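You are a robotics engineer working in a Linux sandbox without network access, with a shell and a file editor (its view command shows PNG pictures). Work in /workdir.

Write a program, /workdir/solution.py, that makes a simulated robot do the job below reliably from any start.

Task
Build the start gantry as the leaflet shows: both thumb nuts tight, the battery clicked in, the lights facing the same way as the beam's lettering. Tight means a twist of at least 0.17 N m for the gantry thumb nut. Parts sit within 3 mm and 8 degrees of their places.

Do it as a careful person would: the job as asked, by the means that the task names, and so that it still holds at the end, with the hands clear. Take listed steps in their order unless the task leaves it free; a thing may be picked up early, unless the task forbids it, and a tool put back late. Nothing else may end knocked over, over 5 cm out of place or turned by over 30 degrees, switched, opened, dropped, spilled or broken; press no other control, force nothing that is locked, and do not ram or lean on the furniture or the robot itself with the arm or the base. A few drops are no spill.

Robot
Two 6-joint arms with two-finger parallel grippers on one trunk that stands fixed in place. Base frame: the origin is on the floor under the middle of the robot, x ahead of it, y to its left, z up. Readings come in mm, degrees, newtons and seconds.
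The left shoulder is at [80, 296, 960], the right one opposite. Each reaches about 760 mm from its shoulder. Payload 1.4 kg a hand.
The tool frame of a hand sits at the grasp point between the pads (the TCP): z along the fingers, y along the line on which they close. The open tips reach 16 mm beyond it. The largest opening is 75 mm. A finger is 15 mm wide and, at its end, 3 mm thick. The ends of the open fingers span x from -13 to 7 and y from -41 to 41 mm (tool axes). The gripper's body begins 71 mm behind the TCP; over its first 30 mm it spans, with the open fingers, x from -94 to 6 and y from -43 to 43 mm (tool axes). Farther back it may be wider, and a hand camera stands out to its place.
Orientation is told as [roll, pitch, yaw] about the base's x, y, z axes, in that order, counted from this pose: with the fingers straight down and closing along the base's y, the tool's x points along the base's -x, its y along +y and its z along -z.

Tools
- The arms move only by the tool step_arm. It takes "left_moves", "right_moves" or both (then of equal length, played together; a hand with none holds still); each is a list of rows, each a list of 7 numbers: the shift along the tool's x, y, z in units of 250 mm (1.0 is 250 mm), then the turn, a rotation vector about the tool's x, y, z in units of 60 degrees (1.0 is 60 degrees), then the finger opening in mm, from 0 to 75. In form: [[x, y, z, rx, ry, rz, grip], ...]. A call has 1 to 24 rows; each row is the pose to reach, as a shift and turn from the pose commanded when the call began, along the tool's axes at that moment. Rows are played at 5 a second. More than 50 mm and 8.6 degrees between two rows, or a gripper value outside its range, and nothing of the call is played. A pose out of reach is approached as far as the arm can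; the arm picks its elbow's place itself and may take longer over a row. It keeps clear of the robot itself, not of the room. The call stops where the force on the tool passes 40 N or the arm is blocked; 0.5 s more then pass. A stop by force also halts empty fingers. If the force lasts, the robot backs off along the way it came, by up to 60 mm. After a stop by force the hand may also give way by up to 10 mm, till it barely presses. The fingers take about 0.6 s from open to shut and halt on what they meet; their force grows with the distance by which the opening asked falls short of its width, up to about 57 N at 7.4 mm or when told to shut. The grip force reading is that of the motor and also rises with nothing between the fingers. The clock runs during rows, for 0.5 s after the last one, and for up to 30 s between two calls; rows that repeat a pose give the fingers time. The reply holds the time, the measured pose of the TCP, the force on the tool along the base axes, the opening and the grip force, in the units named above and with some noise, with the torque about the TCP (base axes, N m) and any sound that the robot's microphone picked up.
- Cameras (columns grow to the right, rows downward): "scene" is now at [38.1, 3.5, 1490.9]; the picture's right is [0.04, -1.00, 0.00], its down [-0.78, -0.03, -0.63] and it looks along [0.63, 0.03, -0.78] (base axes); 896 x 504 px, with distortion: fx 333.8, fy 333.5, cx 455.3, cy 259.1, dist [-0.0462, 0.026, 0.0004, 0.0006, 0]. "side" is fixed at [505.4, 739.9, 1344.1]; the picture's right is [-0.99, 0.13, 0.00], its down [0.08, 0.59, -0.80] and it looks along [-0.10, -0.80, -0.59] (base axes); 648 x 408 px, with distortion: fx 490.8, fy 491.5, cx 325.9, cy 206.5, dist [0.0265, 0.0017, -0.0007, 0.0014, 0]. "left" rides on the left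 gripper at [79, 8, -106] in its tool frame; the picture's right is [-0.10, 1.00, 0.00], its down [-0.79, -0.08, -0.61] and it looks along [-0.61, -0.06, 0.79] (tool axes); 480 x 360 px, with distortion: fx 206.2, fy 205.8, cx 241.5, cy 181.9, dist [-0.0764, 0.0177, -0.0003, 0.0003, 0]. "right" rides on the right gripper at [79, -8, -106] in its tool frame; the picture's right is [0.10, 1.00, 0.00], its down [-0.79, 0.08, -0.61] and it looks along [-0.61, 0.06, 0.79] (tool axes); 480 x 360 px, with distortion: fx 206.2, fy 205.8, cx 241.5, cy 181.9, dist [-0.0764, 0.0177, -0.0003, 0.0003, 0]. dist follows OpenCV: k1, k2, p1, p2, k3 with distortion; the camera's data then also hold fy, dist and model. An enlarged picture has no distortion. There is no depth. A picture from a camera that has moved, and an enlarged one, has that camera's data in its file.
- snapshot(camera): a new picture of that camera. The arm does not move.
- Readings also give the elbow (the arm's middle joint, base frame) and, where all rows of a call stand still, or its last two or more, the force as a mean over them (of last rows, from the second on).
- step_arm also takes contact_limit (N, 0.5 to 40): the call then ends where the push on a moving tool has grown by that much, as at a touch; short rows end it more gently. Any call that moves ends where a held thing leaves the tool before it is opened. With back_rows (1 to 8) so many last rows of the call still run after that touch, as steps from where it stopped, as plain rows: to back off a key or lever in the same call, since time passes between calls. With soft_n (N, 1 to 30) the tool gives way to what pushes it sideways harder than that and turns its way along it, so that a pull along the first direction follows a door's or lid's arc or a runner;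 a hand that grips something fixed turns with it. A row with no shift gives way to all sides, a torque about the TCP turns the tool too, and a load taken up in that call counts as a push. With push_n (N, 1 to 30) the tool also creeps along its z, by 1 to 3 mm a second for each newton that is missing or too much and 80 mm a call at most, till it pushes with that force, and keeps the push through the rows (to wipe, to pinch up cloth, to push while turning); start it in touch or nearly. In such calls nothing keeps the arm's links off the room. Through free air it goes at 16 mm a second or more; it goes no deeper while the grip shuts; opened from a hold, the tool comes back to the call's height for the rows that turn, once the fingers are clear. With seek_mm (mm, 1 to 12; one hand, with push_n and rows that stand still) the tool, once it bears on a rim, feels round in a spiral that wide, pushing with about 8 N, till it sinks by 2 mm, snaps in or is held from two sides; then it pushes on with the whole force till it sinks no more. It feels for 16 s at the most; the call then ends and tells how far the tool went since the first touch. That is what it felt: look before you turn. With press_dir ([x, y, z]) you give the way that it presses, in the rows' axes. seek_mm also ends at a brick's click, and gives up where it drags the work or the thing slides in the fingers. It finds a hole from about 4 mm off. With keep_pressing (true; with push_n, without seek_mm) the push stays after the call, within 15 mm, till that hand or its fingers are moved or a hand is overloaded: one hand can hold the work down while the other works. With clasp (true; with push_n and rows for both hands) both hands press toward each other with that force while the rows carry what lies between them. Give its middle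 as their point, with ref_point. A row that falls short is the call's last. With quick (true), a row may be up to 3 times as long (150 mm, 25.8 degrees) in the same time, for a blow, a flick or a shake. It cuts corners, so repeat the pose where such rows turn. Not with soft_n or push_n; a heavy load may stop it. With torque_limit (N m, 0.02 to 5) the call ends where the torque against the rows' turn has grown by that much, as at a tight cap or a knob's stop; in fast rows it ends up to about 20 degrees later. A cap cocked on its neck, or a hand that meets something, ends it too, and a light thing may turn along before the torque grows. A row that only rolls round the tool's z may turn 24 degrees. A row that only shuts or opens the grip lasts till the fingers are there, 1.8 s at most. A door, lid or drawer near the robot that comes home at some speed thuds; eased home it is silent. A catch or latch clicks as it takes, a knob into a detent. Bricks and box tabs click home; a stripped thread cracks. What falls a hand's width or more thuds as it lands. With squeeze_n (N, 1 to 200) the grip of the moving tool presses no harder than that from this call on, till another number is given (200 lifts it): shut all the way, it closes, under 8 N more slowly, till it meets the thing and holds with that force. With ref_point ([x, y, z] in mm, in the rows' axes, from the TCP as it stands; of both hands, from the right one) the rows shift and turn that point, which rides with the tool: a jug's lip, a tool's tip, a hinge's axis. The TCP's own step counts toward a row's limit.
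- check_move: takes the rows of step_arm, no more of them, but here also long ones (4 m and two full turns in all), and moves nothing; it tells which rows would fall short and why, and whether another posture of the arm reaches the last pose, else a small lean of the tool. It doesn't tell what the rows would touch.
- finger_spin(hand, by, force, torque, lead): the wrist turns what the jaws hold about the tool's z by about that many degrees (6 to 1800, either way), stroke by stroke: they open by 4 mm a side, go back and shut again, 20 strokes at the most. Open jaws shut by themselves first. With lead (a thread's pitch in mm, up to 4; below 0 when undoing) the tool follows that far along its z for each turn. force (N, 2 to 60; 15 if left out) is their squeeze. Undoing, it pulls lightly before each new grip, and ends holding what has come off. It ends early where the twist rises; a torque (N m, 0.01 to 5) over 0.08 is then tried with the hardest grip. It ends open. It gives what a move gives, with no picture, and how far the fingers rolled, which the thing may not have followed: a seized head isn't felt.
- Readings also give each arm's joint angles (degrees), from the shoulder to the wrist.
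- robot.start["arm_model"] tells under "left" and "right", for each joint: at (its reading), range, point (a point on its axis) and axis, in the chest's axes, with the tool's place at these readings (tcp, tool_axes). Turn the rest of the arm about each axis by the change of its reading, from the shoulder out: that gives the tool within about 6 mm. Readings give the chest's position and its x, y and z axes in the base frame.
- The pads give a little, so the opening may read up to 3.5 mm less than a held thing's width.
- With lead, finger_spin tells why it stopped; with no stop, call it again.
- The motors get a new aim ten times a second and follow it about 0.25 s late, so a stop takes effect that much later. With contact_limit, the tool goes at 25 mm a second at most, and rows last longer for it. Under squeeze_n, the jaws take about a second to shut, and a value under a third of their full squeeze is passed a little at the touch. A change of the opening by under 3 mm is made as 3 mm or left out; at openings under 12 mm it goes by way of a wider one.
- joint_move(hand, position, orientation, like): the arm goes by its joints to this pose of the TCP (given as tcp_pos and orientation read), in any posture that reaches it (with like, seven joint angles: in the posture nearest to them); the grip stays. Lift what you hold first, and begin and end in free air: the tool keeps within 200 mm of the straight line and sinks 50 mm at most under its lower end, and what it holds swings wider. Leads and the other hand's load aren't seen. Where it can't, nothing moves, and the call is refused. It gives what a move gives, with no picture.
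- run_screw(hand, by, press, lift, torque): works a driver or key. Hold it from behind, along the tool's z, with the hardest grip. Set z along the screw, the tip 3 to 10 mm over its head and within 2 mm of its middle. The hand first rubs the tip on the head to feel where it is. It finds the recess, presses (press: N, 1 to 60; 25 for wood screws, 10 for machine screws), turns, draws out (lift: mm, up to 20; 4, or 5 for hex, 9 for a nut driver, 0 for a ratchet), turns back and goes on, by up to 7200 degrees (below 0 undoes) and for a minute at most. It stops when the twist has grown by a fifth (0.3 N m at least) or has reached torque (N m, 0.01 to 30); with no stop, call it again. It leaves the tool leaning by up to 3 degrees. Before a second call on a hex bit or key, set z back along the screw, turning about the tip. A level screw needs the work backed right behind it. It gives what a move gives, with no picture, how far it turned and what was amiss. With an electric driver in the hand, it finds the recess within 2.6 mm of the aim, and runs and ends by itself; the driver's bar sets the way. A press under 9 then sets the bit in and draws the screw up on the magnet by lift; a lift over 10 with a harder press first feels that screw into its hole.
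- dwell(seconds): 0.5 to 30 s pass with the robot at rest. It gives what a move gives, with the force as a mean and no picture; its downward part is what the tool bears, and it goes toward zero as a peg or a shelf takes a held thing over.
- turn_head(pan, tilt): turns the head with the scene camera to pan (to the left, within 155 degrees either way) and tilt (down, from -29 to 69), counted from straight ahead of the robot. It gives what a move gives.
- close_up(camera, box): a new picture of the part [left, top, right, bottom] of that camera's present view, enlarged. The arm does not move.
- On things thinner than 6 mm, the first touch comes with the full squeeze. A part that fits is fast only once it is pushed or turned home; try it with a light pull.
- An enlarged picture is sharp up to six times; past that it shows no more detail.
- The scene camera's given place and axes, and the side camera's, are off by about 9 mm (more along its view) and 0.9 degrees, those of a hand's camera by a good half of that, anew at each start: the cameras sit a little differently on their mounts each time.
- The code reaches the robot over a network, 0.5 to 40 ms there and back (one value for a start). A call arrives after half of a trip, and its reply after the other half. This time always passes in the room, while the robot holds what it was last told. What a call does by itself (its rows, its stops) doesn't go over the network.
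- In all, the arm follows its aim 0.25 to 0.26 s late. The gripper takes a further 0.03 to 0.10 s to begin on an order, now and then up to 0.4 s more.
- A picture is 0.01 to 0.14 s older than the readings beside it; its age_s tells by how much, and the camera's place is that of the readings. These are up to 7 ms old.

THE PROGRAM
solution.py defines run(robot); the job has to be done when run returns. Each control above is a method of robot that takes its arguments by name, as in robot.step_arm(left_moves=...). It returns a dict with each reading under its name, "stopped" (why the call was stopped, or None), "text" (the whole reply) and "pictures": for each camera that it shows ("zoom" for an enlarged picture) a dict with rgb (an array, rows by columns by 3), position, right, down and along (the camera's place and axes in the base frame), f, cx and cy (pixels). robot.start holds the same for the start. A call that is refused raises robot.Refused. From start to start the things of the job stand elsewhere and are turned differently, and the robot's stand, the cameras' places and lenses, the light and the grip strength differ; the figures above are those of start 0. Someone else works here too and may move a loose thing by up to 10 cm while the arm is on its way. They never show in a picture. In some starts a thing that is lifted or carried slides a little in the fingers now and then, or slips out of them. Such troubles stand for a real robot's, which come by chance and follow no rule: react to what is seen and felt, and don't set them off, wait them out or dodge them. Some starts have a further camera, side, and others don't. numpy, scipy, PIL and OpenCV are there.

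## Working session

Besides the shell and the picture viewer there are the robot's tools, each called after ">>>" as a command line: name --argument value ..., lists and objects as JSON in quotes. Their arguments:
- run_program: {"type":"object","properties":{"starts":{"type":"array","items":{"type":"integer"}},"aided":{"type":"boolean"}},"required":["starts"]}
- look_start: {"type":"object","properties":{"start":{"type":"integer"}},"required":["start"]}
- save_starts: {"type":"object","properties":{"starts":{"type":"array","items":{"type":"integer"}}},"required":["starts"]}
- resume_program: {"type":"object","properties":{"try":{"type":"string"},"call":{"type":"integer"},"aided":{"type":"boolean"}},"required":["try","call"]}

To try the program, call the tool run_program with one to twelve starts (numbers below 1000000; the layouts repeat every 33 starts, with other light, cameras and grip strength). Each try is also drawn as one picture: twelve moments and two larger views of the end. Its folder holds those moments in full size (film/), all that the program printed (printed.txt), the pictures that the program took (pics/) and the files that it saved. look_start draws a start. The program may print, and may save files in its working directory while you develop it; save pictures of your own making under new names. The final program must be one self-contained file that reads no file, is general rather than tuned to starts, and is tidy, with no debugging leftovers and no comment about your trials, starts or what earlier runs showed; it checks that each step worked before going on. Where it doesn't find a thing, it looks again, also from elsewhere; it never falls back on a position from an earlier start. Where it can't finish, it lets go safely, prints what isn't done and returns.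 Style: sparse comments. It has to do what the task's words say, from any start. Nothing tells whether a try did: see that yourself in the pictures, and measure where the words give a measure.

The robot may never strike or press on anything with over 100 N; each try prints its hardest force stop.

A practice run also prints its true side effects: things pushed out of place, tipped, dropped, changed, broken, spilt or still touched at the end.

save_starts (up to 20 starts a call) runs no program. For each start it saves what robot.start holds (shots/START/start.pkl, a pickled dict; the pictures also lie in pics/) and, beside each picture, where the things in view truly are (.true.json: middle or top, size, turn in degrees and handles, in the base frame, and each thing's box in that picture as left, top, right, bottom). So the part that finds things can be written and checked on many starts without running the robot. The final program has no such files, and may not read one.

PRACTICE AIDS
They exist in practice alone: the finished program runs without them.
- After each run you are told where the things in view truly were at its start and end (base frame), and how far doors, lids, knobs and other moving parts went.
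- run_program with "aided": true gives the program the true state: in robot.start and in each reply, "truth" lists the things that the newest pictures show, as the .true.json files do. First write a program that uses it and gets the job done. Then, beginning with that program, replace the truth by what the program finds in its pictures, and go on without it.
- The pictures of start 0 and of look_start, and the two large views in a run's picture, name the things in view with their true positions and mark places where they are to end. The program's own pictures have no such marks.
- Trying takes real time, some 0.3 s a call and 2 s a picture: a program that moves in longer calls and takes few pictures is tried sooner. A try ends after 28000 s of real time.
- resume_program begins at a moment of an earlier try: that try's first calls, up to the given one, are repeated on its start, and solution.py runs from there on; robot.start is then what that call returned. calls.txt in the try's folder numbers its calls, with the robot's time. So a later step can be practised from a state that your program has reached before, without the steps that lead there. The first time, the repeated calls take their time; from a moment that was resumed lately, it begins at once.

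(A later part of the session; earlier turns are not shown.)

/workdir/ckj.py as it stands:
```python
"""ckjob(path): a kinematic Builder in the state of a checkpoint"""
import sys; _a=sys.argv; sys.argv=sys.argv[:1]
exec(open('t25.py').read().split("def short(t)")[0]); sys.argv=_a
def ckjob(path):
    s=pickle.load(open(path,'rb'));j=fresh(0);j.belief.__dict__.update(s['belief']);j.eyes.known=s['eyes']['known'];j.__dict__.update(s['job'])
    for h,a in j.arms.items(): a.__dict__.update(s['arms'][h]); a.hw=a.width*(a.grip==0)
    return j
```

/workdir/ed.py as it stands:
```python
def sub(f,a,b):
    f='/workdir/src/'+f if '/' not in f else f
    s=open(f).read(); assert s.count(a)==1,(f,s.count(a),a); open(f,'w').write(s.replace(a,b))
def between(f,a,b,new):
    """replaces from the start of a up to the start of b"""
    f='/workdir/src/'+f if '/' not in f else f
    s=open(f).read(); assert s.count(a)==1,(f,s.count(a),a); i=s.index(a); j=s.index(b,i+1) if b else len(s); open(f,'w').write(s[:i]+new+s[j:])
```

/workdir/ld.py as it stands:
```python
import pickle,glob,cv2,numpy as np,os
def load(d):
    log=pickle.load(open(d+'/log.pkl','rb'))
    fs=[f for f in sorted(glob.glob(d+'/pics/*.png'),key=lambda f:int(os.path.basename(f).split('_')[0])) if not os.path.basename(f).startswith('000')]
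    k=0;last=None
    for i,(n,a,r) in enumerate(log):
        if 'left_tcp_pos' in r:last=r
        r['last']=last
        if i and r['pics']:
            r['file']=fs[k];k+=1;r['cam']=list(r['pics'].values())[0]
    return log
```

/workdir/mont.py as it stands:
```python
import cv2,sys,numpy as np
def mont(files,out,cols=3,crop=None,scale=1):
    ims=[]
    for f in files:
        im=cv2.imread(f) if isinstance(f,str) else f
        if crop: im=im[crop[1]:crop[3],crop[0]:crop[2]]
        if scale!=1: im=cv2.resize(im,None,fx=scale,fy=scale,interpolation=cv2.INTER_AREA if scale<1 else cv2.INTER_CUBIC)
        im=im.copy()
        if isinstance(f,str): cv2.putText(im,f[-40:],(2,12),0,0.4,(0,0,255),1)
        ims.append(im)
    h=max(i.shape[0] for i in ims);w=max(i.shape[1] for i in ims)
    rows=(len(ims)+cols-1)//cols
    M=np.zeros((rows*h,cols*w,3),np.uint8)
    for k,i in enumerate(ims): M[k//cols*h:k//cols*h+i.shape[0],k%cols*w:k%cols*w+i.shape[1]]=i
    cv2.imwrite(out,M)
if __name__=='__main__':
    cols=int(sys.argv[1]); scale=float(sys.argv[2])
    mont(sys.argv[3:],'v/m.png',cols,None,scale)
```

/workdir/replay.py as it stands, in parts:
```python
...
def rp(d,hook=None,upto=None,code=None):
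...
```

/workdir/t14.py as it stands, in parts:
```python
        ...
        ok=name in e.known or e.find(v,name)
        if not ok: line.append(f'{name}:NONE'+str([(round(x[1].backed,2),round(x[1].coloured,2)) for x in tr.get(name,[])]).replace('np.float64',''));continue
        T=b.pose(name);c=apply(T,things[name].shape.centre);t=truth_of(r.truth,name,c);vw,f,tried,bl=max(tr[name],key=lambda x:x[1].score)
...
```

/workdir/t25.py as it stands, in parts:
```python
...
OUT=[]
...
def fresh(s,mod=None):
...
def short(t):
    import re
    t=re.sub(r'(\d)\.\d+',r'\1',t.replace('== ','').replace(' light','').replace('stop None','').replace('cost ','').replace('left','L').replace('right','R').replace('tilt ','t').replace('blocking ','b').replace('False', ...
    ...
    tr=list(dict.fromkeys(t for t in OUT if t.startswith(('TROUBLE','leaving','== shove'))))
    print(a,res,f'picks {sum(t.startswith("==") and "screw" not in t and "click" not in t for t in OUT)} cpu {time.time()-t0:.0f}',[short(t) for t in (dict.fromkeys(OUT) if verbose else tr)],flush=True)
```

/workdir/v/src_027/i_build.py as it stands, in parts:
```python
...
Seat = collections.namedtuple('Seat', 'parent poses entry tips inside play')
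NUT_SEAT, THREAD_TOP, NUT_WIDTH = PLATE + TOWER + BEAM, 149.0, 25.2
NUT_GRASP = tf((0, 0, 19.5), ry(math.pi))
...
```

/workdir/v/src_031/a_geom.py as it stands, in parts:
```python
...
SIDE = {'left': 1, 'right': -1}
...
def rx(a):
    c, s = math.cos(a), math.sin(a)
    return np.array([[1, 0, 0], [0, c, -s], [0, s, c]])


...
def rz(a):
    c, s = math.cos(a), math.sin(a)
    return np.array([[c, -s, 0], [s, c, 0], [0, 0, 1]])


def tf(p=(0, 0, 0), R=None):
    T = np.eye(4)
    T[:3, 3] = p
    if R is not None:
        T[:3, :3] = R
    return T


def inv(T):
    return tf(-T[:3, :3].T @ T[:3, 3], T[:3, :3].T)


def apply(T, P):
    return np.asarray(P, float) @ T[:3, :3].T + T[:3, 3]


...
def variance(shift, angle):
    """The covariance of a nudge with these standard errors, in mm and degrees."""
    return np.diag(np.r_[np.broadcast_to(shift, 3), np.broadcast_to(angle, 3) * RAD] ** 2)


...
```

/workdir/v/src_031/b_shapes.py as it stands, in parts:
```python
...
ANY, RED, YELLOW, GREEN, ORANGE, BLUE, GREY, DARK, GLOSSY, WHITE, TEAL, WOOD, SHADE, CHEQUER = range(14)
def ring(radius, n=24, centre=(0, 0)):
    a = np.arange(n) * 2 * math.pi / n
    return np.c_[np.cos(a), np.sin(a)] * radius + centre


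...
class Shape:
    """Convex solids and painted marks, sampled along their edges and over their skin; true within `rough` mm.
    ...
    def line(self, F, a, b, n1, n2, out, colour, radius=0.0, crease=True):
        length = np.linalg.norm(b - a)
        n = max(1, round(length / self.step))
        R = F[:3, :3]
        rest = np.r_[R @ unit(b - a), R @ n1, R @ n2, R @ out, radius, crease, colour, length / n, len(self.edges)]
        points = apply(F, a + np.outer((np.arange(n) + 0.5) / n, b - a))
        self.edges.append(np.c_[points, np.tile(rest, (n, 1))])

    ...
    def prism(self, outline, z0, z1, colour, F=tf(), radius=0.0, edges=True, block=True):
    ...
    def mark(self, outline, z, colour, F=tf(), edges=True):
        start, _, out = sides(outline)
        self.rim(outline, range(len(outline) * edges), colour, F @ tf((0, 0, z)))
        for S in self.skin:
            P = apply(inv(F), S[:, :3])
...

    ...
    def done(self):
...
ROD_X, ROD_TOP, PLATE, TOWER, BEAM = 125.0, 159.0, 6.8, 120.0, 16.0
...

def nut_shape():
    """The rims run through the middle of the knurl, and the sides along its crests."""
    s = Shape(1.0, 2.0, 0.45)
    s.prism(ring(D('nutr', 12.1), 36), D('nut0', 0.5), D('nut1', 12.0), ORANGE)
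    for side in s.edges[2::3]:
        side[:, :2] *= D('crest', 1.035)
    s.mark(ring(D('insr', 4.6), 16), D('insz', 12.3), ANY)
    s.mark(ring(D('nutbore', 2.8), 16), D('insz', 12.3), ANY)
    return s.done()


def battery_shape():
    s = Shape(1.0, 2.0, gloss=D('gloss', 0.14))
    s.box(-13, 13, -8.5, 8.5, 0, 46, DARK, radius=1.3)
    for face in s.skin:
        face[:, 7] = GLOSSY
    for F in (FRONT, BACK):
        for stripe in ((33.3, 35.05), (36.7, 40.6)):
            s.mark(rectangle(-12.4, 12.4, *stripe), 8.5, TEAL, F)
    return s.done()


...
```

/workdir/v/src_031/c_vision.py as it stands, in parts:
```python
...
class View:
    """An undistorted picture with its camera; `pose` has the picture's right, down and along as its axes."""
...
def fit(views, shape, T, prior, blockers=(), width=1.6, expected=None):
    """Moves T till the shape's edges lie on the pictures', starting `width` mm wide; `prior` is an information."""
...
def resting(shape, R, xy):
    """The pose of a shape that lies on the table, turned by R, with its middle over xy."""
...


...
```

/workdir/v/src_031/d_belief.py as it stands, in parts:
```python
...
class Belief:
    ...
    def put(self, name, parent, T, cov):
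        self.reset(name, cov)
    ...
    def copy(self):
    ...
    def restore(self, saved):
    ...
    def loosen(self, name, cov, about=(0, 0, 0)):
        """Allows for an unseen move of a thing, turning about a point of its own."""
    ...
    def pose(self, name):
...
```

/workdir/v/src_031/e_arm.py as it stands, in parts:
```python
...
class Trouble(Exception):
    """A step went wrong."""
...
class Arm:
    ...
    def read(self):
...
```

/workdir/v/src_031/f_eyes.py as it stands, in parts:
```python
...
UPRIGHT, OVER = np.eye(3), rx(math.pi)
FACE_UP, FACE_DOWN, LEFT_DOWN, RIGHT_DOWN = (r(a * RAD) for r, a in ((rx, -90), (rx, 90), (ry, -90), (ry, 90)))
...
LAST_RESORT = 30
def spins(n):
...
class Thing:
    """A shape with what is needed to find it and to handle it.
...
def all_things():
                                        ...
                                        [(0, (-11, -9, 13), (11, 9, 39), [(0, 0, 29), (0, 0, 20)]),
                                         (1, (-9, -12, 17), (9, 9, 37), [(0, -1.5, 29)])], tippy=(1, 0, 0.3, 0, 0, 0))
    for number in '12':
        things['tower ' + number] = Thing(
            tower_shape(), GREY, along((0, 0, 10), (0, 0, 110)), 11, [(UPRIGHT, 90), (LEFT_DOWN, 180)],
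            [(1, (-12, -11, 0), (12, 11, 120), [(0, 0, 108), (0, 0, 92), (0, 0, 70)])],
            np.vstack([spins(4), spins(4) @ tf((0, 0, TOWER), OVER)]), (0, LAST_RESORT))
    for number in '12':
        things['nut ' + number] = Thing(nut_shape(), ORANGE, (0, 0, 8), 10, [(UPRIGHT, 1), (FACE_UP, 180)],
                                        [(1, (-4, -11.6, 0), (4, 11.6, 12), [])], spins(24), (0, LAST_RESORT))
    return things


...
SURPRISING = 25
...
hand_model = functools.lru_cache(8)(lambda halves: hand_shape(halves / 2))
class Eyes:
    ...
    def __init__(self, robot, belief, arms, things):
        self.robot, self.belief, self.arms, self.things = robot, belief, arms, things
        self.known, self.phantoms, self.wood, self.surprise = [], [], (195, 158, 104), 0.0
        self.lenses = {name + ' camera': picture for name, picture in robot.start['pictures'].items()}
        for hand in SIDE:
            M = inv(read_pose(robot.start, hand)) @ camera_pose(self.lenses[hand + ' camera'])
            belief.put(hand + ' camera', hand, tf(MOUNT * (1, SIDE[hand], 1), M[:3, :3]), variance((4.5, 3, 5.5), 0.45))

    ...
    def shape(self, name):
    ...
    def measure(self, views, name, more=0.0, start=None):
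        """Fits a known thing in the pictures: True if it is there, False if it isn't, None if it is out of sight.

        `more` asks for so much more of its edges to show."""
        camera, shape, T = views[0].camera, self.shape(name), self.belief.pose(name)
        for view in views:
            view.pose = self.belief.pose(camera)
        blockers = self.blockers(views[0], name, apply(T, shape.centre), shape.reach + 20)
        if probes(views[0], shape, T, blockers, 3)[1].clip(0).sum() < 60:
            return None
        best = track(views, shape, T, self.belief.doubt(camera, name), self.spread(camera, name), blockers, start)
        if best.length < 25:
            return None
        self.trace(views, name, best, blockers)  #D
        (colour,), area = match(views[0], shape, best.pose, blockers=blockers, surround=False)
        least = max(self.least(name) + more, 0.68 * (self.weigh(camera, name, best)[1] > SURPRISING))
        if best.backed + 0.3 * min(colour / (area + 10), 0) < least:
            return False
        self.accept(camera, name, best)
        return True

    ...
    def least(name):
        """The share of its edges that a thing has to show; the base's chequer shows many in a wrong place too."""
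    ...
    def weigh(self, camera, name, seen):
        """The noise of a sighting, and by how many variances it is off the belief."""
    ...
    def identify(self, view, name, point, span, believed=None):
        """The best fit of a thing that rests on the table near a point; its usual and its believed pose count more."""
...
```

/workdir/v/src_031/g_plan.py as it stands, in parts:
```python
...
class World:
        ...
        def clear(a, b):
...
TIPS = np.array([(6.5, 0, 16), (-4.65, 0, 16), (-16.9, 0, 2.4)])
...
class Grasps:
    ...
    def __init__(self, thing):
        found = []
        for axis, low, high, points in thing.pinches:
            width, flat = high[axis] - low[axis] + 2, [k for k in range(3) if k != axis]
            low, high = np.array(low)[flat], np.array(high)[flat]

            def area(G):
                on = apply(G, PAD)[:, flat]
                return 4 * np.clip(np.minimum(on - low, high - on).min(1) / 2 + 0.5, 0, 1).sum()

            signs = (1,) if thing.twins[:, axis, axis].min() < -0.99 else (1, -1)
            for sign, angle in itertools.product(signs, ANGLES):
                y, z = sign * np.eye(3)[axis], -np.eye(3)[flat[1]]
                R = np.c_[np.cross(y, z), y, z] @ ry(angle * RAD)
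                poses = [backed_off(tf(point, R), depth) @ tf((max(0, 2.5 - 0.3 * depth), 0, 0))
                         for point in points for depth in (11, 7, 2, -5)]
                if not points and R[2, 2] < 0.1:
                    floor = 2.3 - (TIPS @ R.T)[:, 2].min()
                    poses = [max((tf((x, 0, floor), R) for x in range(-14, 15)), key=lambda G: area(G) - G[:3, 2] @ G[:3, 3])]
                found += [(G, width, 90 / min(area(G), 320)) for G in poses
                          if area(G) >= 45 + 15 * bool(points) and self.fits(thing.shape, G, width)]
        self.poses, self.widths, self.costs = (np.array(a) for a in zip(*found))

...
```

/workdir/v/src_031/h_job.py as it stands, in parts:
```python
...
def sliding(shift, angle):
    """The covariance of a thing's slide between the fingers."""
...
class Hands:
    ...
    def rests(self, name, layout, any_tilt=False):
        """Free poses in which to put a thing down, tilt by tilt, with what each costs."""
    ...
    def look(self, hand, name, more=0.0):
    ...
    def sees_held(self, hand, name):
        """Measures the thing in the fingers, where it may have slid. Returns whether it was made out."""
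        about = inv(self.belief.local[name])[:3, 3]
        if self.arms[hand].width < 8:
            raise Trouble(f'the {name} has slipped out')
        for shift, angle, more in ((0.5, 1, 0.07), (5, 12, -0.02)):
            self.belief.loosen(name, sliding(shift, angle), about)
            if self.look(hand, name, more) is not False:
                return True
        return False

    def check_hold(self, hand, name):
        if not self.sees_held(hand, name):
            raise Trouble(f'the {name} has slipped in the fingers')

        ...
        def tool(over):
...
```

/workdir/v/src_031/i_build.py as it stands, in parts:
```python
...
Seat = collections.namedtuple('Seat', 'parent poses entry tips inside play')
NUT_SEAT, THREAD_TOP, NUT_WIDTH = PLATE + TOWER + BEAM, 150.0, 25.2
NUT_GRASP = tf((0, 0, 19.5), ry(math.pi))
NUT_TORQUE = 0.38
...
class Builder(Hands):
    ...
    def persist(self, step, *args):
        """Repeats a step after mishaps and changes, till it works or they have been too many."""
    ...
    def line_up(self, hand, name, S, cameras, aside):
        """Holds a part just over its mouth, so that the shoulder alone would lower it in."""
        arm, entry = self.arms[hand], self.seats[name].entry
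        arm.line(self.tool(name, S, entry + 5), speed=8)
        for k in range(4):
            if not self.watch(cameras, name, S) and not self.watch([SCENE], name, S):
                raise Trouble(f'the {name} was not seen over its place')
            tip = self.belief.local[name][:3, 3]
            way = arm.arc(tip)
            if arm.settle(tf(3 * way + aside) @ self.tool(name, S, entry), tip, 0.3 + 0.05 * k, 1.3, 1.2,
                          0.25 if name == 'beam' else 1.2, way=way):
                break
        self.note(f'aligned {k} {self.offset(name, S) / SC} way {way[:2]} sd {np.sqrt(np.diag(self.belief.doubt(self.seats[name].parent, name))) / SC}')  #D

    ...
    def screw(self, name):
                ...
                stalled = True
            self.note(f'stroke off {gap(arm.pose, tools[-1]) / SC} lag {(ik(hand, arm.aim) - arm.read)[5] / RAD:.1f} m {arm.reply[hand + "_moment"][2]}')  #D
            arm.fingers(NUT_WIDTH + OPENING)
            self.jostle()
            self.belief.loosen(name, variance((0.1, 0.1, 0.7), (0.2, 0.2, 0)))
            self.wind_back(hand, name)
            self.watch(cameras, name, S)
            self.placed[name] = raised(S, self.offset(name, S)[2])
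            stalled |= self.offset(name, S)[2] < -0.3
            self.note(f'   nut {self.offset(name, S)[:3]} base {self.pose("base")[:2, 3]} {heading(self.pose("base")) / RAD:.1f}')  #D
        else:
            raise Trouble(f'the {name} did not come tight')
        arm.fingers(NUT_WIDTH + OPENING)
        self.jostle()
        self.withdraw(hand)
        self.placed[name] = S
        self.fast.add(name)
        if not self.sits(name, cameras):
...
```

```bash
cd /workdir && python3 - <<'E'
import glob,cv2,numpy as np
def g(k,c=None):
    im=cv2.imread(glob.glob(f'runs/031_start90/f{k:03d}_*')[0]);h,w=im.shape[:2]
    hsv=cv2.cvtColor(im,cv2.COLOR_BGR2HSV);m=(hsv[...,1]>170)&(hsv[...,0]<14);m[:32]=0;ys,xs=np.nonzero(m);cx,cy=int(np.median(xs)),int(np.median(ys));r=int(max(np.ptp(np.percentile(xs,[2,98])),np.ptp(np.percentile(ys,[2,98])))*.8)
    p=cv2.copyMakeBorder(im,300,300,300,300,0);return cv2.resize(p[300+cy-r:300+cy+r,300+cx-r:300+cx+r],(400,400),interpolation=cv2.INTER_CUBIC)
L=[249,260,263,264,265,268]
ims=[g(k) for k in L]
cv2.imwrite('v/m.png',np.vstack([np.hstack(ims[i:i+3]) for i in (0,3)]))
E
sed -n '75,130p' src/b_shapes.py
```

```text
    def box(self, x0, x1, y0, y1, z0, z1, colour, **more):
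        self.prism(rectangle(x0, x1, y0, y1), z0, z1, colour, **more)

    def loft(self, low, high, colour, edges=True, capped=False):
        """A tapering block between two anticlockwise quadrangles."""
        rise, run = high - low, np.roll(low, -1, 0) - low
        out = unit(np.cross(run, rise))
        normals = np.vstack([out, -EZ, EZ])
        self.hulls.append((normals, (normals * np.vstack([low, low[0], high[0]])).sum(1) - 0.15))
        for i in range(4 * edges):
            top = high[(i + 1) % 4] - high[i]
            self.patch(tf(), low[i] + (run[i] - top) / 4, (run[i] + top) / 2, rise[i] - (run[i] - top) / 2, out[i], colour)
            self.line(tf(), low[i], high[i], out[i], out[i - 1], out[i] + out[i - 1], colour, crease=False)
            if capped:
                self.line(tf(), high[i], high[(i + 1) % 4], out[i], EZ, out[i] + EZ, colour, crease=False)

    def rim(self, outline, which, colour, F):
        start, d, out = (lifted(v, 0) for v in sides(outline))
        for i in which:
            self.line(F, start[i], start[i] + d[i], EZ, EZ, out[i], colour)

    def mark(self, outline, z, colour, F=tf(), edges=True):
        start, _, out = sides(outline)
        self.rim(outline, range(len(outline) * edges), colour, F @ tf((0, 0, z)))
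        for S in self.skin:
            P = apply(inv(F), S[:, :3])
            inside = (P[:, :2] @ out.T <= (start * out).sum(1)).all(1) & (abs(P[:, 2] - z) < 0.5)
            S[inside & (S[:, 3:6] @ F[:3, 2] > 0.9), 7] = colour

    def socket(self, x, half, wall, z0, z1, colour, edges=True):
        a, b = half
        self.box(x - a - wall, x + a + wall, -b - wall, -b, z0, z1, colour, edges=False)
        self.box(x - a - wall, x + a + wall, b, b + wall, z0, z1, colour, edges=False)
        self.box(x - a - wall, x - a, -b, b, z0, z1, colour, edges=False)
        self.box(x + a, x + a + wall, -b, b, z0, z1, colour, edges=False)
        start, d, out = (lifted(v, 0) for v in sides(rectangle(x - a - wall, x + a + wall, -b - wall, b + wall)))
        for i, corner in enumerate(start + z1 * EZ if edges else ()):
            self.line(tf(), corner, corner + d[i], out[i], EZ, out[i] + EZ, colour)
            self.line(tf(), corner - (z1 - z0) * EZ, corner, out[i], out[i - 1], out[i] + out[i - 1], colour)

    def done(self):
        self.edges, self.skin = np.vstack([np.zeros((0, 20))] + self.edges), np.vstack(self.skin)
        self.normals = np.vstack([n for n, _ in self.hulls])
        self.offsets = np.concatenate([d for _, d in self.hulls])
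        self.firsts = np.cumsum([0] + [len(d) for _, d in self.hulls[:-1]])
        self.corners = np.vstack([apply(T, half * CUBE) for T, half in self.blocks])
        self.centre = (self.corners.min(0) + self.corners.max(0)) / 2
        self.reach = np.linalg.norm(self.corners - self.centre, axis=1).max()
        return self

    def hides(self, points, eye):
        """Which of the points this shape hides from the eye; both are given in its frame."""
        if not len(points):
            return np.zeros(0, bool)
        height = points @ self.normals.T - self.offsets
```

View /workdir/v/m.png

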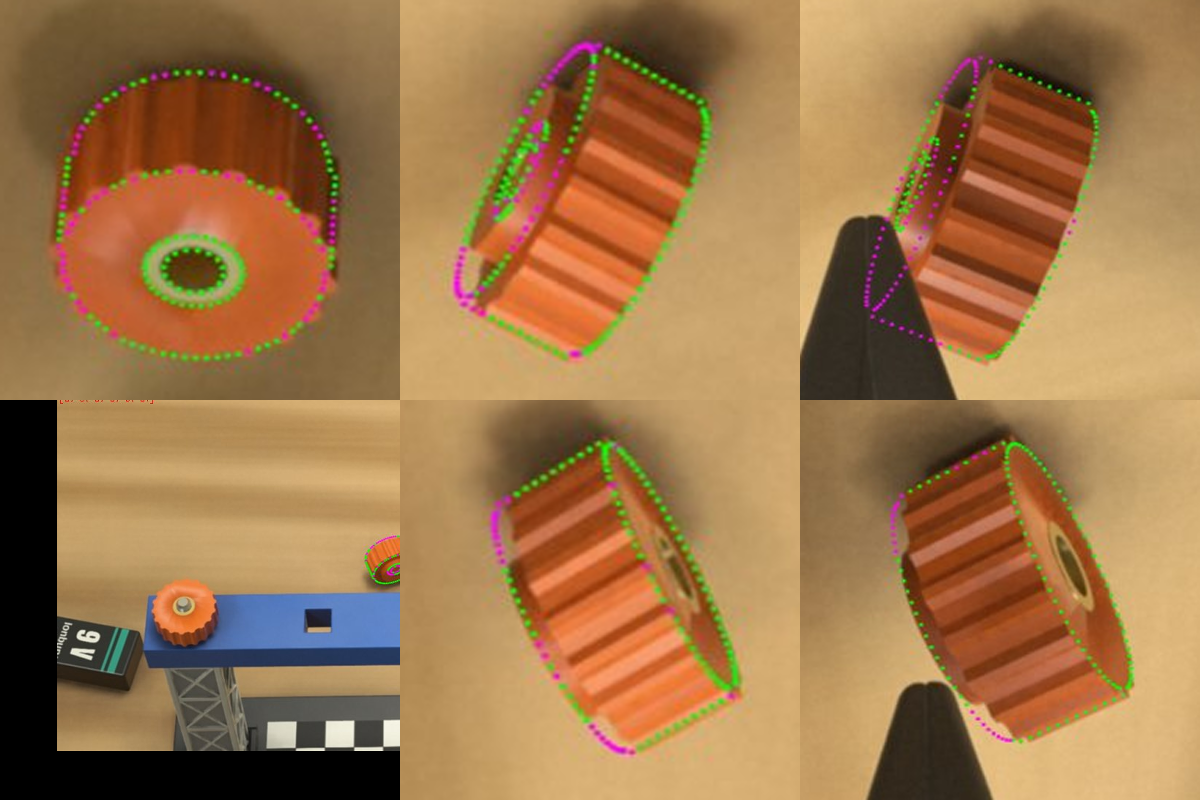

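```bash
cd /workdir && cat replay.py; sed -n '/^def fit(/,/^def slide/p;/^def guesses/,$p' src/c_vision.py
```

```text
"""Replays a run's logged replies against its own solution.py (or the current one): rp(dir, hook)"""
import pickle,glob,os,sys,cv2,numpy as np,tempfile
from ld import load
class End(BaseException): pass
class Replay:
    class Refused(Exception): pass
    def __init__(s,d,upto=None):
        s.d=os.path.abspath(d);s.l=load(s.d);s.i=0;s.upto=upto or len(s.l)-1
        s.start=dict(s.l[0][2]);s.start['pictures']={c:dict(p,rgb=cv2.imread(f'{s.d}/pics/000_{c}.png')[...,::-1].copy()) for c,p in s.start['pics'].items()}
    def __getattr__(s,n):
        def f(**k):
            s.i+=1
            if s.i>s.upto or s.l[s.i][0]!=n: raise End(f'{s.i} {n}')
            r=dict(s.l[s.i][2]);r.pop('last',0)
            if 'refused' in r: raise s.Refused(r['refused'])
            r['pictures']={c:dict(p,file=r['file'],rgb=cv2.imread(r['file'])[...,::-1].copy()) for c,p in r['pics'].items()}
            return r
        return f
def rp(d,hook=None,upto=None,code=None):
    r=Replay(d,upto);g={'__name__':'x'};src=open(code or d+'/solution.py').read();exec(compile(src,'solution.py','exec'),g)
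    g['Log'].save=lambda s:None
    for c in ('Hands',):
        init=g[c].__init__
        def keep(s,*a,init=init): g['J']=s;init(s,*a)
        g[c].__init__=keep
    if hook: hook(g)
    here=os.getcwd();os.makedirs('/workdir/v/rp',exist_ok=True);os.chdir('/workdir/v/rp');[os.remove(f) for f in glob.glob('*')]
    try: g['run'](r)
    except End as e: print('replay ended at',e)
    finally: os.chdir(here)
    return g
def rp_from(d,ck,fn,hook=None,upto=None,code=None):
    """replays from a checkpoint; fn(builder) does the work"""
    r=Replay(d,upto);g={'__name__':'x'};exec(compile(open(code or d+'/solution.py').read(),'solution.py','exec'),g)
    g['Log'].save=lambda s:None
    if hook: hook(g)
    ck=os.path.abspath(glob.glob(f'{d}/ck{ck:04d}_*')[0]);here=os.getcwd();os.makedirs('/workdir/v/rp',exist_ok=True);os.chdir('/workdir/v/rp');[os.remove(f) for f in glob.glob('*')]
    log,j=g['resumed'](r,ck);r.i=log.before;g['J']=j
    try: fn(j)
    except End as e: print('replay ended at',e)
    finally: os.chdir(here)
    return g
def fit(views, shape, T, prior, blockers=(), width=1.6, expected=None):
    """Moves T till the shape's edges lie on the pictures', starting `width` mm wide; `prior` is an information."""
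    expected = T if expected is None else expected
    for width in np.geomspace(width, shape.rough, max(2, round(math.log2(2 * width / shape.rough)))):
        found = [(v, seen_edges(v, shape, T, blockers, 2.5 * width)) for v in views]
        found = [(v, e) for v, e in found if e is not None]
        if not found:
            return Fit(-1e3, T, np.zeros((6, 6)), 0.0, 0.0, 0.0)
        for _ in range(5):
            H, pull, backing = normal_equations(found, T, width)
            T = nudged(T, np.linalg.solve(H + prior, pull + prior @ gap(expected, T)))
    length = np.concatenate([e['length'] for _, e in found])
    (colour,), area = match(views[0], shape, T, blockers=blockers)
    off = gap(T, expected)
    return Fit(length @ (backing - 0.5) + colour / 12 - off @ prior @ off, T, H, np.average(backing, weights=length),
               length.sum(), max(colour / (area + 10), -1))


def slide(view, shape, T, span, blockers=(), level=False):
def guesses(view, shape, rests, heart, point, span, blockers, keep):
    """The resting poses whose colours match best, with the shape's `heart` about in line with a point."""
    found = []
    every = max(1, len(shape.skin) // 600) | 1
    grid = np.array([(i, j, 0) for i in range(-6, 7) for j in range(-6, 7)]) * span / 6
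    for R, period in rests:
        centre = view.on_plane(view.project(point)[0], apply(resting(shape, R, (0, 0)), heart)[2])[0]
        shifts = view.project(centre + grid)[0] - view.project(centre)[0]
        for yaw in np.linspace(0, period * RAD, math.ceil(period / min(20, 600 / shape.reach)), endpoint=False):
            T = tf(centre, rz(yaw) @ R) @ tf(-heart)
            score, _ = match(view, shape, T, shifts, blockers, every)
            found.append((score.max(), tf(grid[score.argmax()]) @ T))
    found.sort(key=lambda f: -f[0])
    best = []
    for _, T in found:
        if len(best) < keep and all(np.linalg.norm(gap(T, B)[3:]) > 25 * RAD for B in best):
            best.append(T)
    return best
```

```bash
cd /workdir && cat > t56.py <<'E'
"""dumps the nut views of a run"""
import sys,pickle,numpy as np
from replay import rp
out=[]
def hook(g):
    def tr(self,views,name,best,blockers,tried=()):
        self.k=getattr(self,'k',0)+1
        if name.startswith('nut') and best.backed>.45:
            v=views[0];out.append(dict(k=self.k,cam=v.camera,pic=v._pic,pose=v.pose.copy(),wood=v._wood,T=best.pose,b=best.backed,parent=self.belief.parent.get(name),
               blockers=[(n,self.belief.pose(n),self.arms[n].width if n in self.arms else 0) for n in self.known+['left','right'] if n!=name],id=bool(tried)))
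    g['Eyes'].trace=tr
    init=g['View'].__init__
    def i2(s,p,pose,wood): init(s,p,pose,wood);s._pic={k:v for k,v in p.items() if k!='rgb'};s._wood=wood
    g['View'].__init__=i2
rp('runs/'+sys.argv[1],hook,upto=int(sys.argv[2]))
pickle.dump(out,open(f'v/nuts_{sys.argv[1]}.pkl','wb'));print(len(out))
E
export OMP_NUM_THREADS=1; (python3 t56.py 031_start90 760 2>&1 | tail -2) & sleep 1; wait; python3 t56.py 031_start68 620 2>&1 | tail -2
```

```text
replay ended at 761 close_up
76
replay ended at 621 close_up
41
```

```bash
cd /workdir && cat > t57.py <<'E'
from dev import *
TH=all_things()
def bossed(z0,z1=12.,rb=7.6,b0=0.,mark=True):
    s=Shape(1.0,2.0,0.45)
    s.prism(ring(12.1,36),z0,z1,ORANGE)
    for side in s.edges[2::3]: side[:,:2]*=1.035
    if rb: s.prism(ring(rb,24),b0,z0,ORANGE,block=False)
    s.mark(ring(4.6,16),z1+.3,ANY);s.mark(ring(2.8,16),z1+.3,ANY)
    return s.done()
def data():
    for f in glob.glob('v/nuts_*.pkl'):
        for o in pickle.load(open(f,'rb')):
            p=dict(o['pic'],rgb=cv2.imread(o['pic']['file'])[...,::-1].copy());v=View(p,o['pose'],o['wood'])
            bl=[(hand_model(round(2*w)) if n in SIDE else TH[n].shape,T) for n,T,w in o['blockers'] if n in SIDE or n in('beam','base')]
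            yield o,v,bl
if __name__=='__main__':
  M={'old':nut_shape(),'1.5':bossed(1.5,b0=-1),'2.4':bossed(2.4),'3':bossed(3.)}
  res=collections.defaultdict(list)
  for o,v,bl in data():
    edge=abs(o['T'][2,2])<.5;kind=('edge' if edge else 'up '+str(o['parent']))+' '+o['cam'][:5]
    row=[]
    for m,s in M.items():
        Ts=[o['T']]+[o['T']@tf((0,0,12),OVER)]*edge
        fs=[fit([v],s,T,np.linalg.inv(variance(4,4)),bl,1.2) for T in Ts]
        row.append(max(f.backed for f in fs))
        if edge and m=='2.4': print(o['k'],o['cam'][:5],[(round(f.score,1),round(f.backed,2),(f.pose[:2,2]).round(1).tolist()) for f in fs])
    res[kind].append(row)
  for k,r in res.items(): print(k,len(r),dict(zip(M,np.mean(r,0).round(3))))
E
python3 t57.py | sed 's/np.float64//g' | tail -45 | cut -c1-130
```

```text
Traceback (most recent call last):
  File "/workdir/t57.py", line 23, in <module>
    Ts=[o['T']]+[o['T']@tf((0,0,12),OVER)]*edge
                ~~~~~~~~~~~~~~~~~~~~~~~~~~^~~~~
TypeError: can't multiply sequence by non-int of type 'numpy.bool'
```

```bash
cd /workdir && sed -i "s/edge=abs(o\['T'\]\[2,2\])<.5;/edge=bool(abs(o['T'][2,2])<.5);/" t57.py && python3 t57.py | sed 's/np.float64//g' | tail -45 | cut -c1-130
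```

```text
259 right [((39.6), (0.66), [-0.9, -0.4]), ((48.6), (0.83), [0.9, 0.4])]
260 left  [((57.9), (0.78), [-0.9, -0.3]), ((67.3), (0.84), [0.9, 0.4])]
261 left  [((59.1), (0.78), [-0.9, -0.3]), ((67.0), (0.84), [0.9, 0.4])]
262 left  [((50.8), (0.77), [-1.0, -0.3]), ((44.6), (0.84), [0.9, 0.4])]
263 left  [((41.9), (0.79), [-1.0, -0.3]), ((41.7), (0.85), [0.9, 0.4])]
264 scene [((73.4), (0.8), [-0.9, -0.4]), ((81.8), (0.8), [0.9, 0.4])]
265 left  [((34.3), (0.75), [-1.0, -0.3]), ((66.6), (0.86), [0.9, 0.4])]
266 left  [((34.4), (0.75), [-1.0, -0.3]), ((64.7), (0.86), [0.9, 0.4])]
267 left  [((40.1), (0.71), [-1.0, -0.3]), ((68.6), (0.86), [0.9, 0.4])]
268 left  [((44.0), (0.73), [-0.9, -0.3]), ((71.0), (0.88), [0.9, 0.4])]
269 scene [((73.2), (0.8), [-0.9, -0.4]), ((81.5), (0.79), [0.9, 0.4])]
270 left  [((14.0), (0.55), [-0.9, -0.5]), ((43.6), (0.83), [0.9, 0.4])]
271 left  [((14.3), (0.55), [-0.9, -0.5]), ((42.8), (0.83), [0.9, 0.4])]
272 left  [((11.5), (0.59), [-0.9, -0.4]), ((54.6), (0.78), [0.9, 0.5])]
273 left  [((18.1), (0.65), [-0.9, -0.4]), ((53.5), (0.78), [0.9, 0.5])]
274 scene [((70.8), (0.78), [-0.9, -0.4]), ((79.5), (0.78), [0.9, 0.4])]
275 left  [((16.5), (0.57), [-0.9, -0.5]), ((43.7), (0.82), [0.9, 0.4])]
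276 left  [((16.4), (0.56), [-0.9, -0.5]), ((43.6), (0.82), [0.9, 0.4])]
277 left  [((10.5), (0.54), [-0.9, -0.4]), ((41.6), (0.84), [0.9, 0.4])]
278 left  [((11.8), (0.64), [-0.9, -0.4]), ((22.3), (0.72), [0.9, 0.4])]
279 scene [((72.0), (0.79), [-0.9, -0.4]), ((80.2), (0.78), [0.9, 0.4])]
280 left  [((17.1), (0.57), [-0.9, -0.5]), ((43.7), (0.82), [0.9, 0.4])]
281 left  [((16.9), (0.57), [-0.9, -0.5]), ((43.7), (0.82), [0.9, 0.4])]
282 left  [((15.4), (0.57), [-0.9, -0.5]), ((34.0), (0.8), [0.9, 0.4])]
283 left  [((9.9), (0.63), [-0.9, -0.3]), ((20.5), (0.73), [0.9, 0.4])]
284 scene [((71.0), (0.79), [-0.9, -0.4]), ((80.9), (0.79), [0.9, 0.4])]
285 left  [((16.8), (0.57), [-0.9, -0.4]), ((43.6), (0.82), [0.9, 0.4])]
286 left  [((16.6), (0.57), [-0.9, -0.4]), ((43.7), (0.82), [0.9, 0.4])]
287 left  [((13.8), (0.56), [-0.9, -0.4]), ((38.1), (0.82), [0.9, 0.4])]
288 left  [((13.6), (0.61), [-0.9, -0.3]), ((26.7), (0.75), [0.9, 0.4])]
289 scene [((71.4), (0.79), [-0.9, -0.4]), ((80.1), (0.78), [0.9, 0.4])]
290 scene [((71.8), (0.79), [-0.9, -0.4]), ((81.3), (0.79), [0.9, 0.4])]
up None scene 5 {'old': (0.799), '1.5': (0.795), '2.4': (0.773), '3': (0.747)}
up None right 15 {'old': (0.819), '1.5': (0.841), '2.4': (0.846), '3': (0.838)}
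up right right 10 {'old': (0.728), '1.5': (0.753), '2.4': (0.753), '3': (0.744)}
up right left  6 {'old': (0.759), '1.5': (0.771), '2.4': (0.729), '3': (0.716)}
up base right 2 {'old': (0.797), '1.5': (0.829), '2.4': (0.824), '3': (0.793)}
up base left  28 {'old': (0.81), '1.5': (0.821), '2.4': (0.823), '3': (0.822)}
up None left  7 {'old': (0.84), '1.5': (0.866), '2.4': (0.872), '3': (0.858)}
up left left  7 {'old': (0.77), '1.5': (0.801), '2.4': (0.799), '3': (0.793)}
up left right 5 {'old': (0.709), '1.5': (0.742), '2.4': (0.692), '3': (0.692)}
edge right 1 {'old': (0.762), '1.5': (0.812), '2.4': (0.833), '3': (0.813)}
edge left  24 {'old': (0.781), '1.5': (0.836), '2.4': (0.819), '3': (0.833)}
edge scene 7 {'old': (0.82), '1.5': (0.816), '2.4': (0.793), '3': (0.771)}
```

```bash
cd /workdir && cat > /tmp/p2.py <<'E'
from ed import *
between('b_shapes.py','def nut_shape():','def battery_shape','''def nut_shape():
    """A knurled disc on a boss. The disc's rims run through the middle of the knurl, and its sides along the crests."""
    s = Shape(1.0, 2.0, 0.45)
    s.prism(ring(12.1, 36), 2.7, NUT, ORANGE)
    for side in s.edges[2::3]:
        side[:, :2] *= 1.035
    s.prism(ring(7.6, 24), 0, 2.7, ORANGE)
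    for radius, (F, z) in itertools.product((4.6, 2.8), ((tf(), NUT), (tf(R=rx(math.pi)), 0))):
        s.mark(ring(radius, 16), z + 0.3, ANY, F)
    return s.done()


''')
sub('f_eyes.py','''Thing(nut_shape(), ORANGE, (0, 0, 8), 10, [(UPRIGHT, 1), (FACE_UP, 180)],
                                        [(1, (-4, -11.6, 0), (4, 11.6, 12), [])], spins(24), (0, LAST_RESORT))''',
'''Thing(nut_shape(), ORANGE, (0, 0, 8), 10, [(UPRIGHT, 1), (FACE_UP, 360), (OVER, 1)],
                                        [(1, (-4, -11.6, 1), (4, 11.6, NUT), [])], spins(24), (0, 4, LAST_RESORT))''')
between('g_plan.py','''                if not points and R[2, 2] < 0.1:''','''                found +=''','''                if not points:
                    tips = (TIPS @ R.T)[:, 2]
                    height = 3.3 - tips.min() if R[2, 2] < 0.1 else high[1] - 3.3 - tips.max()
                    poses = [max((tf((x, 0, height), R) for x in range(-14, 15)),
                                 key=lambda G: area(G) - G[:3, 2] @ G[:3, 3])]
''')
sub('i_build.py','PLATE + TOWER + BEAM, 150.0, 25.2','PLATE + TOWER + BEAM, 149.0, 25.2')
sub('i_build.py','tf((0, 0, 19.5), ry','tf((0, 0, 20.5), ry')
sub('i_build.py','[2] < -0.3\n','[2] < -1\n')
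sub('i_build.py','arm.line(self.tool(name, S, entry + 5), speed=8)','arm.line(self.tool(name, S, entry + 7), speed=8)')
between('h_job.py','''        about = inv(self.belief.local[name])[:3, 3]
        if self.arms''','''    def check_hold''','''        about, before, tries = inv(self.belief.local[name])[:3, 3], self.belief.copy(), []
        if self.arms[hand].width < 8:
            raise Trouble(f'the {name} has slipped out')
        for shift, angle, handicap in ((0.5, 1, 0), (5, 12, 0.04)):
            self.belief.restore(before)
            self.belief.loosen(name, sliding(shift, angle), about)
            found = self.look(hand, name, handicap - 0.06)
            if found is None or (found and self.eyes.merit > 0.07):
                return True
            tries += [(self.eyes.merit - handicap, self.belief.copy())] * found
        if tries:
            self.belief.restore(max(tries, key=lambda found: found[0])[1])
        return bool(tries)

''')
sub('f_eyes.py','''        least = max(self.least(name) + more, 0.68 * (self.weigh(camera, name, best)[1] > SURPRISING))
        if best.backed + 0.3 * min(colour / (area + 10), 0) < least:
''','''        least = max(self.least(name) + more, 0.68 * (self.weigh(camera, name, best)[1] > SURPRISING))
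        shown = best.backed + 0.3 * min(colour / (area + 10), 0)
        self.merit = shown - self.least(name)
        if shown < least:
''')
sub('f_eyes.py','''        self.known, self.phantoms, self.wood, self.surprise = [], [], (195, 158, 104), 0.0
''','''        self.known, self.phantoms, self.wood = [], [], (195, 158, 104)
        self.surprise = self.merit = 0.0
''')
E
python3 /tmp/p2.py; grep -n "^PLATE\|^TOWER\|ROD_TOP *[,=]" src/a_geom.py src/b_shapes.py | head
```

```text
src/b_shapes.py:141:ROD_X, ROD_TOP, PLATE, TOWER, BEAM = 125.0, 159.0, 6.8, 120.0, 16.0
src/b_shapes.py:156:        s.mark(ring(2.1, 12, (x, 0)), ROD_TOP, ANY)
```

```bash
cd /workdir && sed -i 's/^ROD_X, ROD_TOP, PLATE, TOWER, BEAM = 125.0, 159.0, 6.8, 120.0, 16.0/ROD_X, ROD_TOP, PLATE, TOWER, BEAM, NUT = 125.0, 159.0, 6.8, 120.0, 16.0, 13.0/' src/b_shapes.py && cat > t58.py <<'E'
from t57 import *
th=TH['nut 1'];rows=collections.defaultdict(list)
class E(Eyes):
    def __init__(s,bl): s.things=TH;s.bl=bl
    def blockers(s,*a): return s.bl
    def trace(s,v,n,best,bl,tried=()): s.tried=tried
for o,v,bl in data():
    if not o['id']: continue
    e=E(bl);f=e.identify(v,'nut 1',apply(o['T'],(0,0,7)),16)
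    sc=lambda c:round(max([t.score for t in e.tried if c(t.pose[2,2])],default=-99))
    print(o['k'],o['cam'][:5],'was',round(o['T'][2,2]),'now',f.pose[:3,2].round(1),round(f.backed,2),'up/edge/over',sc(lambda z:z>.7),sc(lambda z:abs(z)<.7),sc(lambda z:z<-.7),'z',round(f.pose[2,3],1))
E
python3 t58.py
```

```text
17 scene was 1 now [-0. -0.  1.] 0.78 up/edge/over 72 10 55 z 740.6
18 scene was 1 now [0. 0. 1.] 0.71 up/edge/over 52 2 37 z 740.4
206 right was 1 now [ 0. -0.  1.] 0.84 up/edge/over 78 20 54 z 740.5
263 right was 1 now [ 0. -0.  1.] 0.82 up/edge/over 74 15 51 z 742.3
16 scene was 1 now [-0. -0.  1.] 0.79 up/edge/over 79 44 38 z 740.1
17 scene was 1 now [-0. -0.  1.] 0.81 up/edge/over 83 23 48 z 740.4
188 left  was 1 now [-0.  0.  1.] 0.87 up/edge/over 83 33 54 z 740.2
191 scene was 1 now [-0. -0.  1.] 0.81 up/edge/over 82 39 39 z 740.2
192 left  was 1 now [-0.  0.  1.] 0.88 up/edge/over 84 41 58 z 741.0
249 right was 1 now [ 0. -0.  1.] 0.83 up/edge/over 78 39 40 z 741.0
254 right was 1 now [ 0. -0.  1.] 0.85 up/edge/over 80 40 41 z 741.3
256 right was 1 now [-0.  0.  1.] 0.85 up/edge/over 82 10 50 z 742.9
259 right was 0 now [0.9 0.4 0. ] 0.83 up/edge/over -2 48 -2 z 752.3
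260 left  was 0 now [ 0.9  0.4 -0. ] 0.85 up/edge/over -99 79 -99 z 753.2
264 scene was 0 now [ 0.9  0.4 -0. ] 0.77 up/edge/over 31 84 33 z 752.6
265 left  was 0 now [ 0.9  0.4 -0. ] 0.86 up/edge/over -99 71 -99 z 753.7
269 scene was 0 now [ 0.9  0.4 -0. ] 0.76 up/edge/over 33 84 36 z 752.6
270 left  was 0 now [ 0.9  0.4 -0. ] 0.83 up/edge/over -99 44 -99 z 753.3
274 scene was 0 now [ 0.9  0.4 -0. ] 0.76 up/edge/over 36 85 37 z 752.6
275 left  was 0 now [ 0.9  0.4 -0. ] 0.83 up/edge/over -99 48 -99 z 753.3
279 scene was 0 now [ 0.9  0.4 -0. ] 0.76 up/edge/over 39 85 37 z 752.6
280 left  was 0 now [ 0.9  0.4 -0. ] 0.83 up/edge/over -99 48 -99 z 753.3
284 scene was 0 now [ 0.9  0.4 -0. ] 0.77 up/edge/over 39 86 38 z 752.6
285 left  was 0 now [ 0.9  0.4 -0. ] 0.83 up/edge/over -99 48 -99 z 753.3
289 scene was 0 now [ 0.9  0.4 -0. ] 0.77 up/edge/over 35 86 37 z 752.6
290 scene was 0 now [ 0.9  0.4 -0. ] 0.77 up/edge/over 37 87 39 z 752.6
```

```bash
cd /workdir && cat > t59.py <<'E'
exec(open('ckj.py').read())
exec('def short(t)'+open('t25.py').read().split("def short(t)")[1].split("if __name__")[0])
for a in sys.argv[1:]:
    s,k=map(int,a.split(':'));j=fresh(s);rng=np.random.default_rng(s*7+k);OUT.clear();t0=time.time();res='ok'
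    for n,r in (('nut 1',1),('nut 2',1+k%2)):
        t=j.things[n];j.belief.put(n,None,resting(t.shape,rz(rng.uniform(0,7))@t.rests[r][0],j.pose(n)[:2,3]),np.eye(6)*1e-6)
    try:
        j.persist(j.make_room)
        for n in list(j.seats)[:5]: j.persist(j.step,n)
    except Trouble as e: res='FAIL '+str(e)
    print(a,res,f'cpu {time.time()-t0:.0f}',[short(t) for t in OUT if 'nut' in t][:12],flush=True)
E
export OMP_NUM_THREADS=1; timeout 400 python3 t59.py 1:0 2:1 4:0 5:1 > v/a.txt 2>&1 & timeout 400 python3 t59.py 6:1 7:0 8:1 9:1 > v/b.txt 2>&1; wait; cat v/a.txt v/b.txt | cut -c1-420; ls runs/031_start90/ck*
```

```text
1:0 ok cpu 24 ['nut 1: L 11 t0 stop [400 353 752]', 'nut 1: L 2 t15', 'nut 2: L 3 t38']
2:1 FAIL the nut 2 was not found cpu 22 ['staging nut 1 b1 later None L 11 to [296 334 752 ]', 'leaving nut 2 None', 'shove nut 2 L 5 t10 by [ -0 -93 0.] 3', 'shove nut 2 L 5 t10 by [ -0 -53 0.] 3', 'shove nut 2 R 5 t10 by [ 0 53 0.] 3', 'nut 1: L 2 t15', 'shove nut 2 L 3 t10 by [ 45 -26 0 ] 3', 'shove nut 2 R 3 t10 by [ 0 53 0.] 3', 'shove nut 2 L 3 t10 by [ -0 -53 0.] 3', 'TROUBLE no way was found to bring the nut 
4:0 ok cpu 17 ['staging nut 1 b0 later 12 L 12 to [376 254 752 ]', 'nut 1: L 2 t15', 'nut 2: R 4 t0']
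5:1 FAIL the nut 1 was not found cpu 47 ['leaving nut 1 None', 'leaving nut 2 None', 'shove nut 1 L 10 t30 by [ 46 -80 0 ] 3', 'leaving nut 2 None', 'shove nut 1 L 9 t30 by [ -0 -93 0.] 3', 'shove nut 1 L 6 t30 by [-80 -46 0 ] 3', 'shove nut 1 R 9 t30 by [45 26 0 ] 3', 'shove nut 1 L 9 t30 by [ 45 -26 0 ] 3', 'shove nut 1 R 9 t30 by [-45 26 0 ] 3', 'TROUBLE no way was found to bring the nut 1 to its place', 'TROUBLE 
6:1 FAIL the nut 2 was not found cpu 33 ['leaving nut 2 None', 'shove nut 2 L 5 t10 by [ 26 -45 0 ] 3', 'shove nut 2 L 5 t10 by [-26 45 0 ] 3', 'shove nut 2 L 5 t10 by [ 26 -45 0 ] 3', 'nut 1: L 11 t0 stop [380 353 752]', 'nut 1: L 2 t30', 'shove nut 2 L 4 t10 by [80 46 0 ] 3', 'shove nut 2 L 4 t10 by [ 80 -46 0 ] 3', 'shove nut 2 L 4 t10 by [ 26 -45 0 ] 3', 'TROUBLE no way was found to bring the nut 2 to its place',
7:0 ok cpu 12 ['staging nut 1 b0 later None L 11 to [540 253 752]', 'leaving nut 2 13', 'leaving nut 2 13', 'nut 1: L 3 t15', 'nut 2: L 13 t45 stop [ 316 -194 752 ]', 'nut 2: R 2 t15']
8:1 FAIL the nut 2 was not found cpu 20 ['leaving nut 2 None', 'shove nut 2 L 4 t10 by [-26 45 0 ] 3', 'shove nut 2 L 4 t10 by [ -0 -53 0.] 3', 'shove nut 2 L 4 t10 by [ 0 53 0.] 3', 'nut 1: L 4 t0', 'shove nut 2 L 4 t10 by [ -0 -93 0.] 3', 'shove nut 2 L 4 t30 by [ -0 -53 0.] 3', 'shove nut 2 R 4 t10 by [ 0 53 0.] 3', 'TROUBLE no way was found to bring the nut 2 to its place', 'TROUBLE the nut 2 was not found', 'TRO
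9:1 FAIL the nut 2 was not found cpu 22 ['leaving nut 2 None', 'shove nut 2 L 5 t10 by [ 26 -45 0 ] 3', 'shove nut 2 L 5 t10 by [ 0 53 0.] 3', 'shove nut 2 L 5 t10 by [ -0 -53 0.] 3', 'nut 1: L 3 t30', 'shove nut 2 L 4 t10 by [-46 -80 0 ] 3', 'shove nut 2 L 4 t10 by [ 45 -26 0 ] 3', 'shove nut 2 L 4 t10 by [-45 26 0 ] 3', 'TROUBLE no way was found to bring the nut 2 to its place', 'TROUBLE the nut 2 was not found', '
runs/031_start90/ck0000_get_ready.pkl
runs/031_start90/ck0053_make_room.pkl
runs/031_start90/ck0145_steptower1.pkl
runs/031_start90/ck0209_steptower2.pkl
runs/031_start90/ck0284_stepbeam.pkl
runs/031_start90/ck0379_stepnut1.pkl
runs/031_start90/ck0586_stepnut2.pkl
runs/031_start90/ck0769_stand_down.pkl
```

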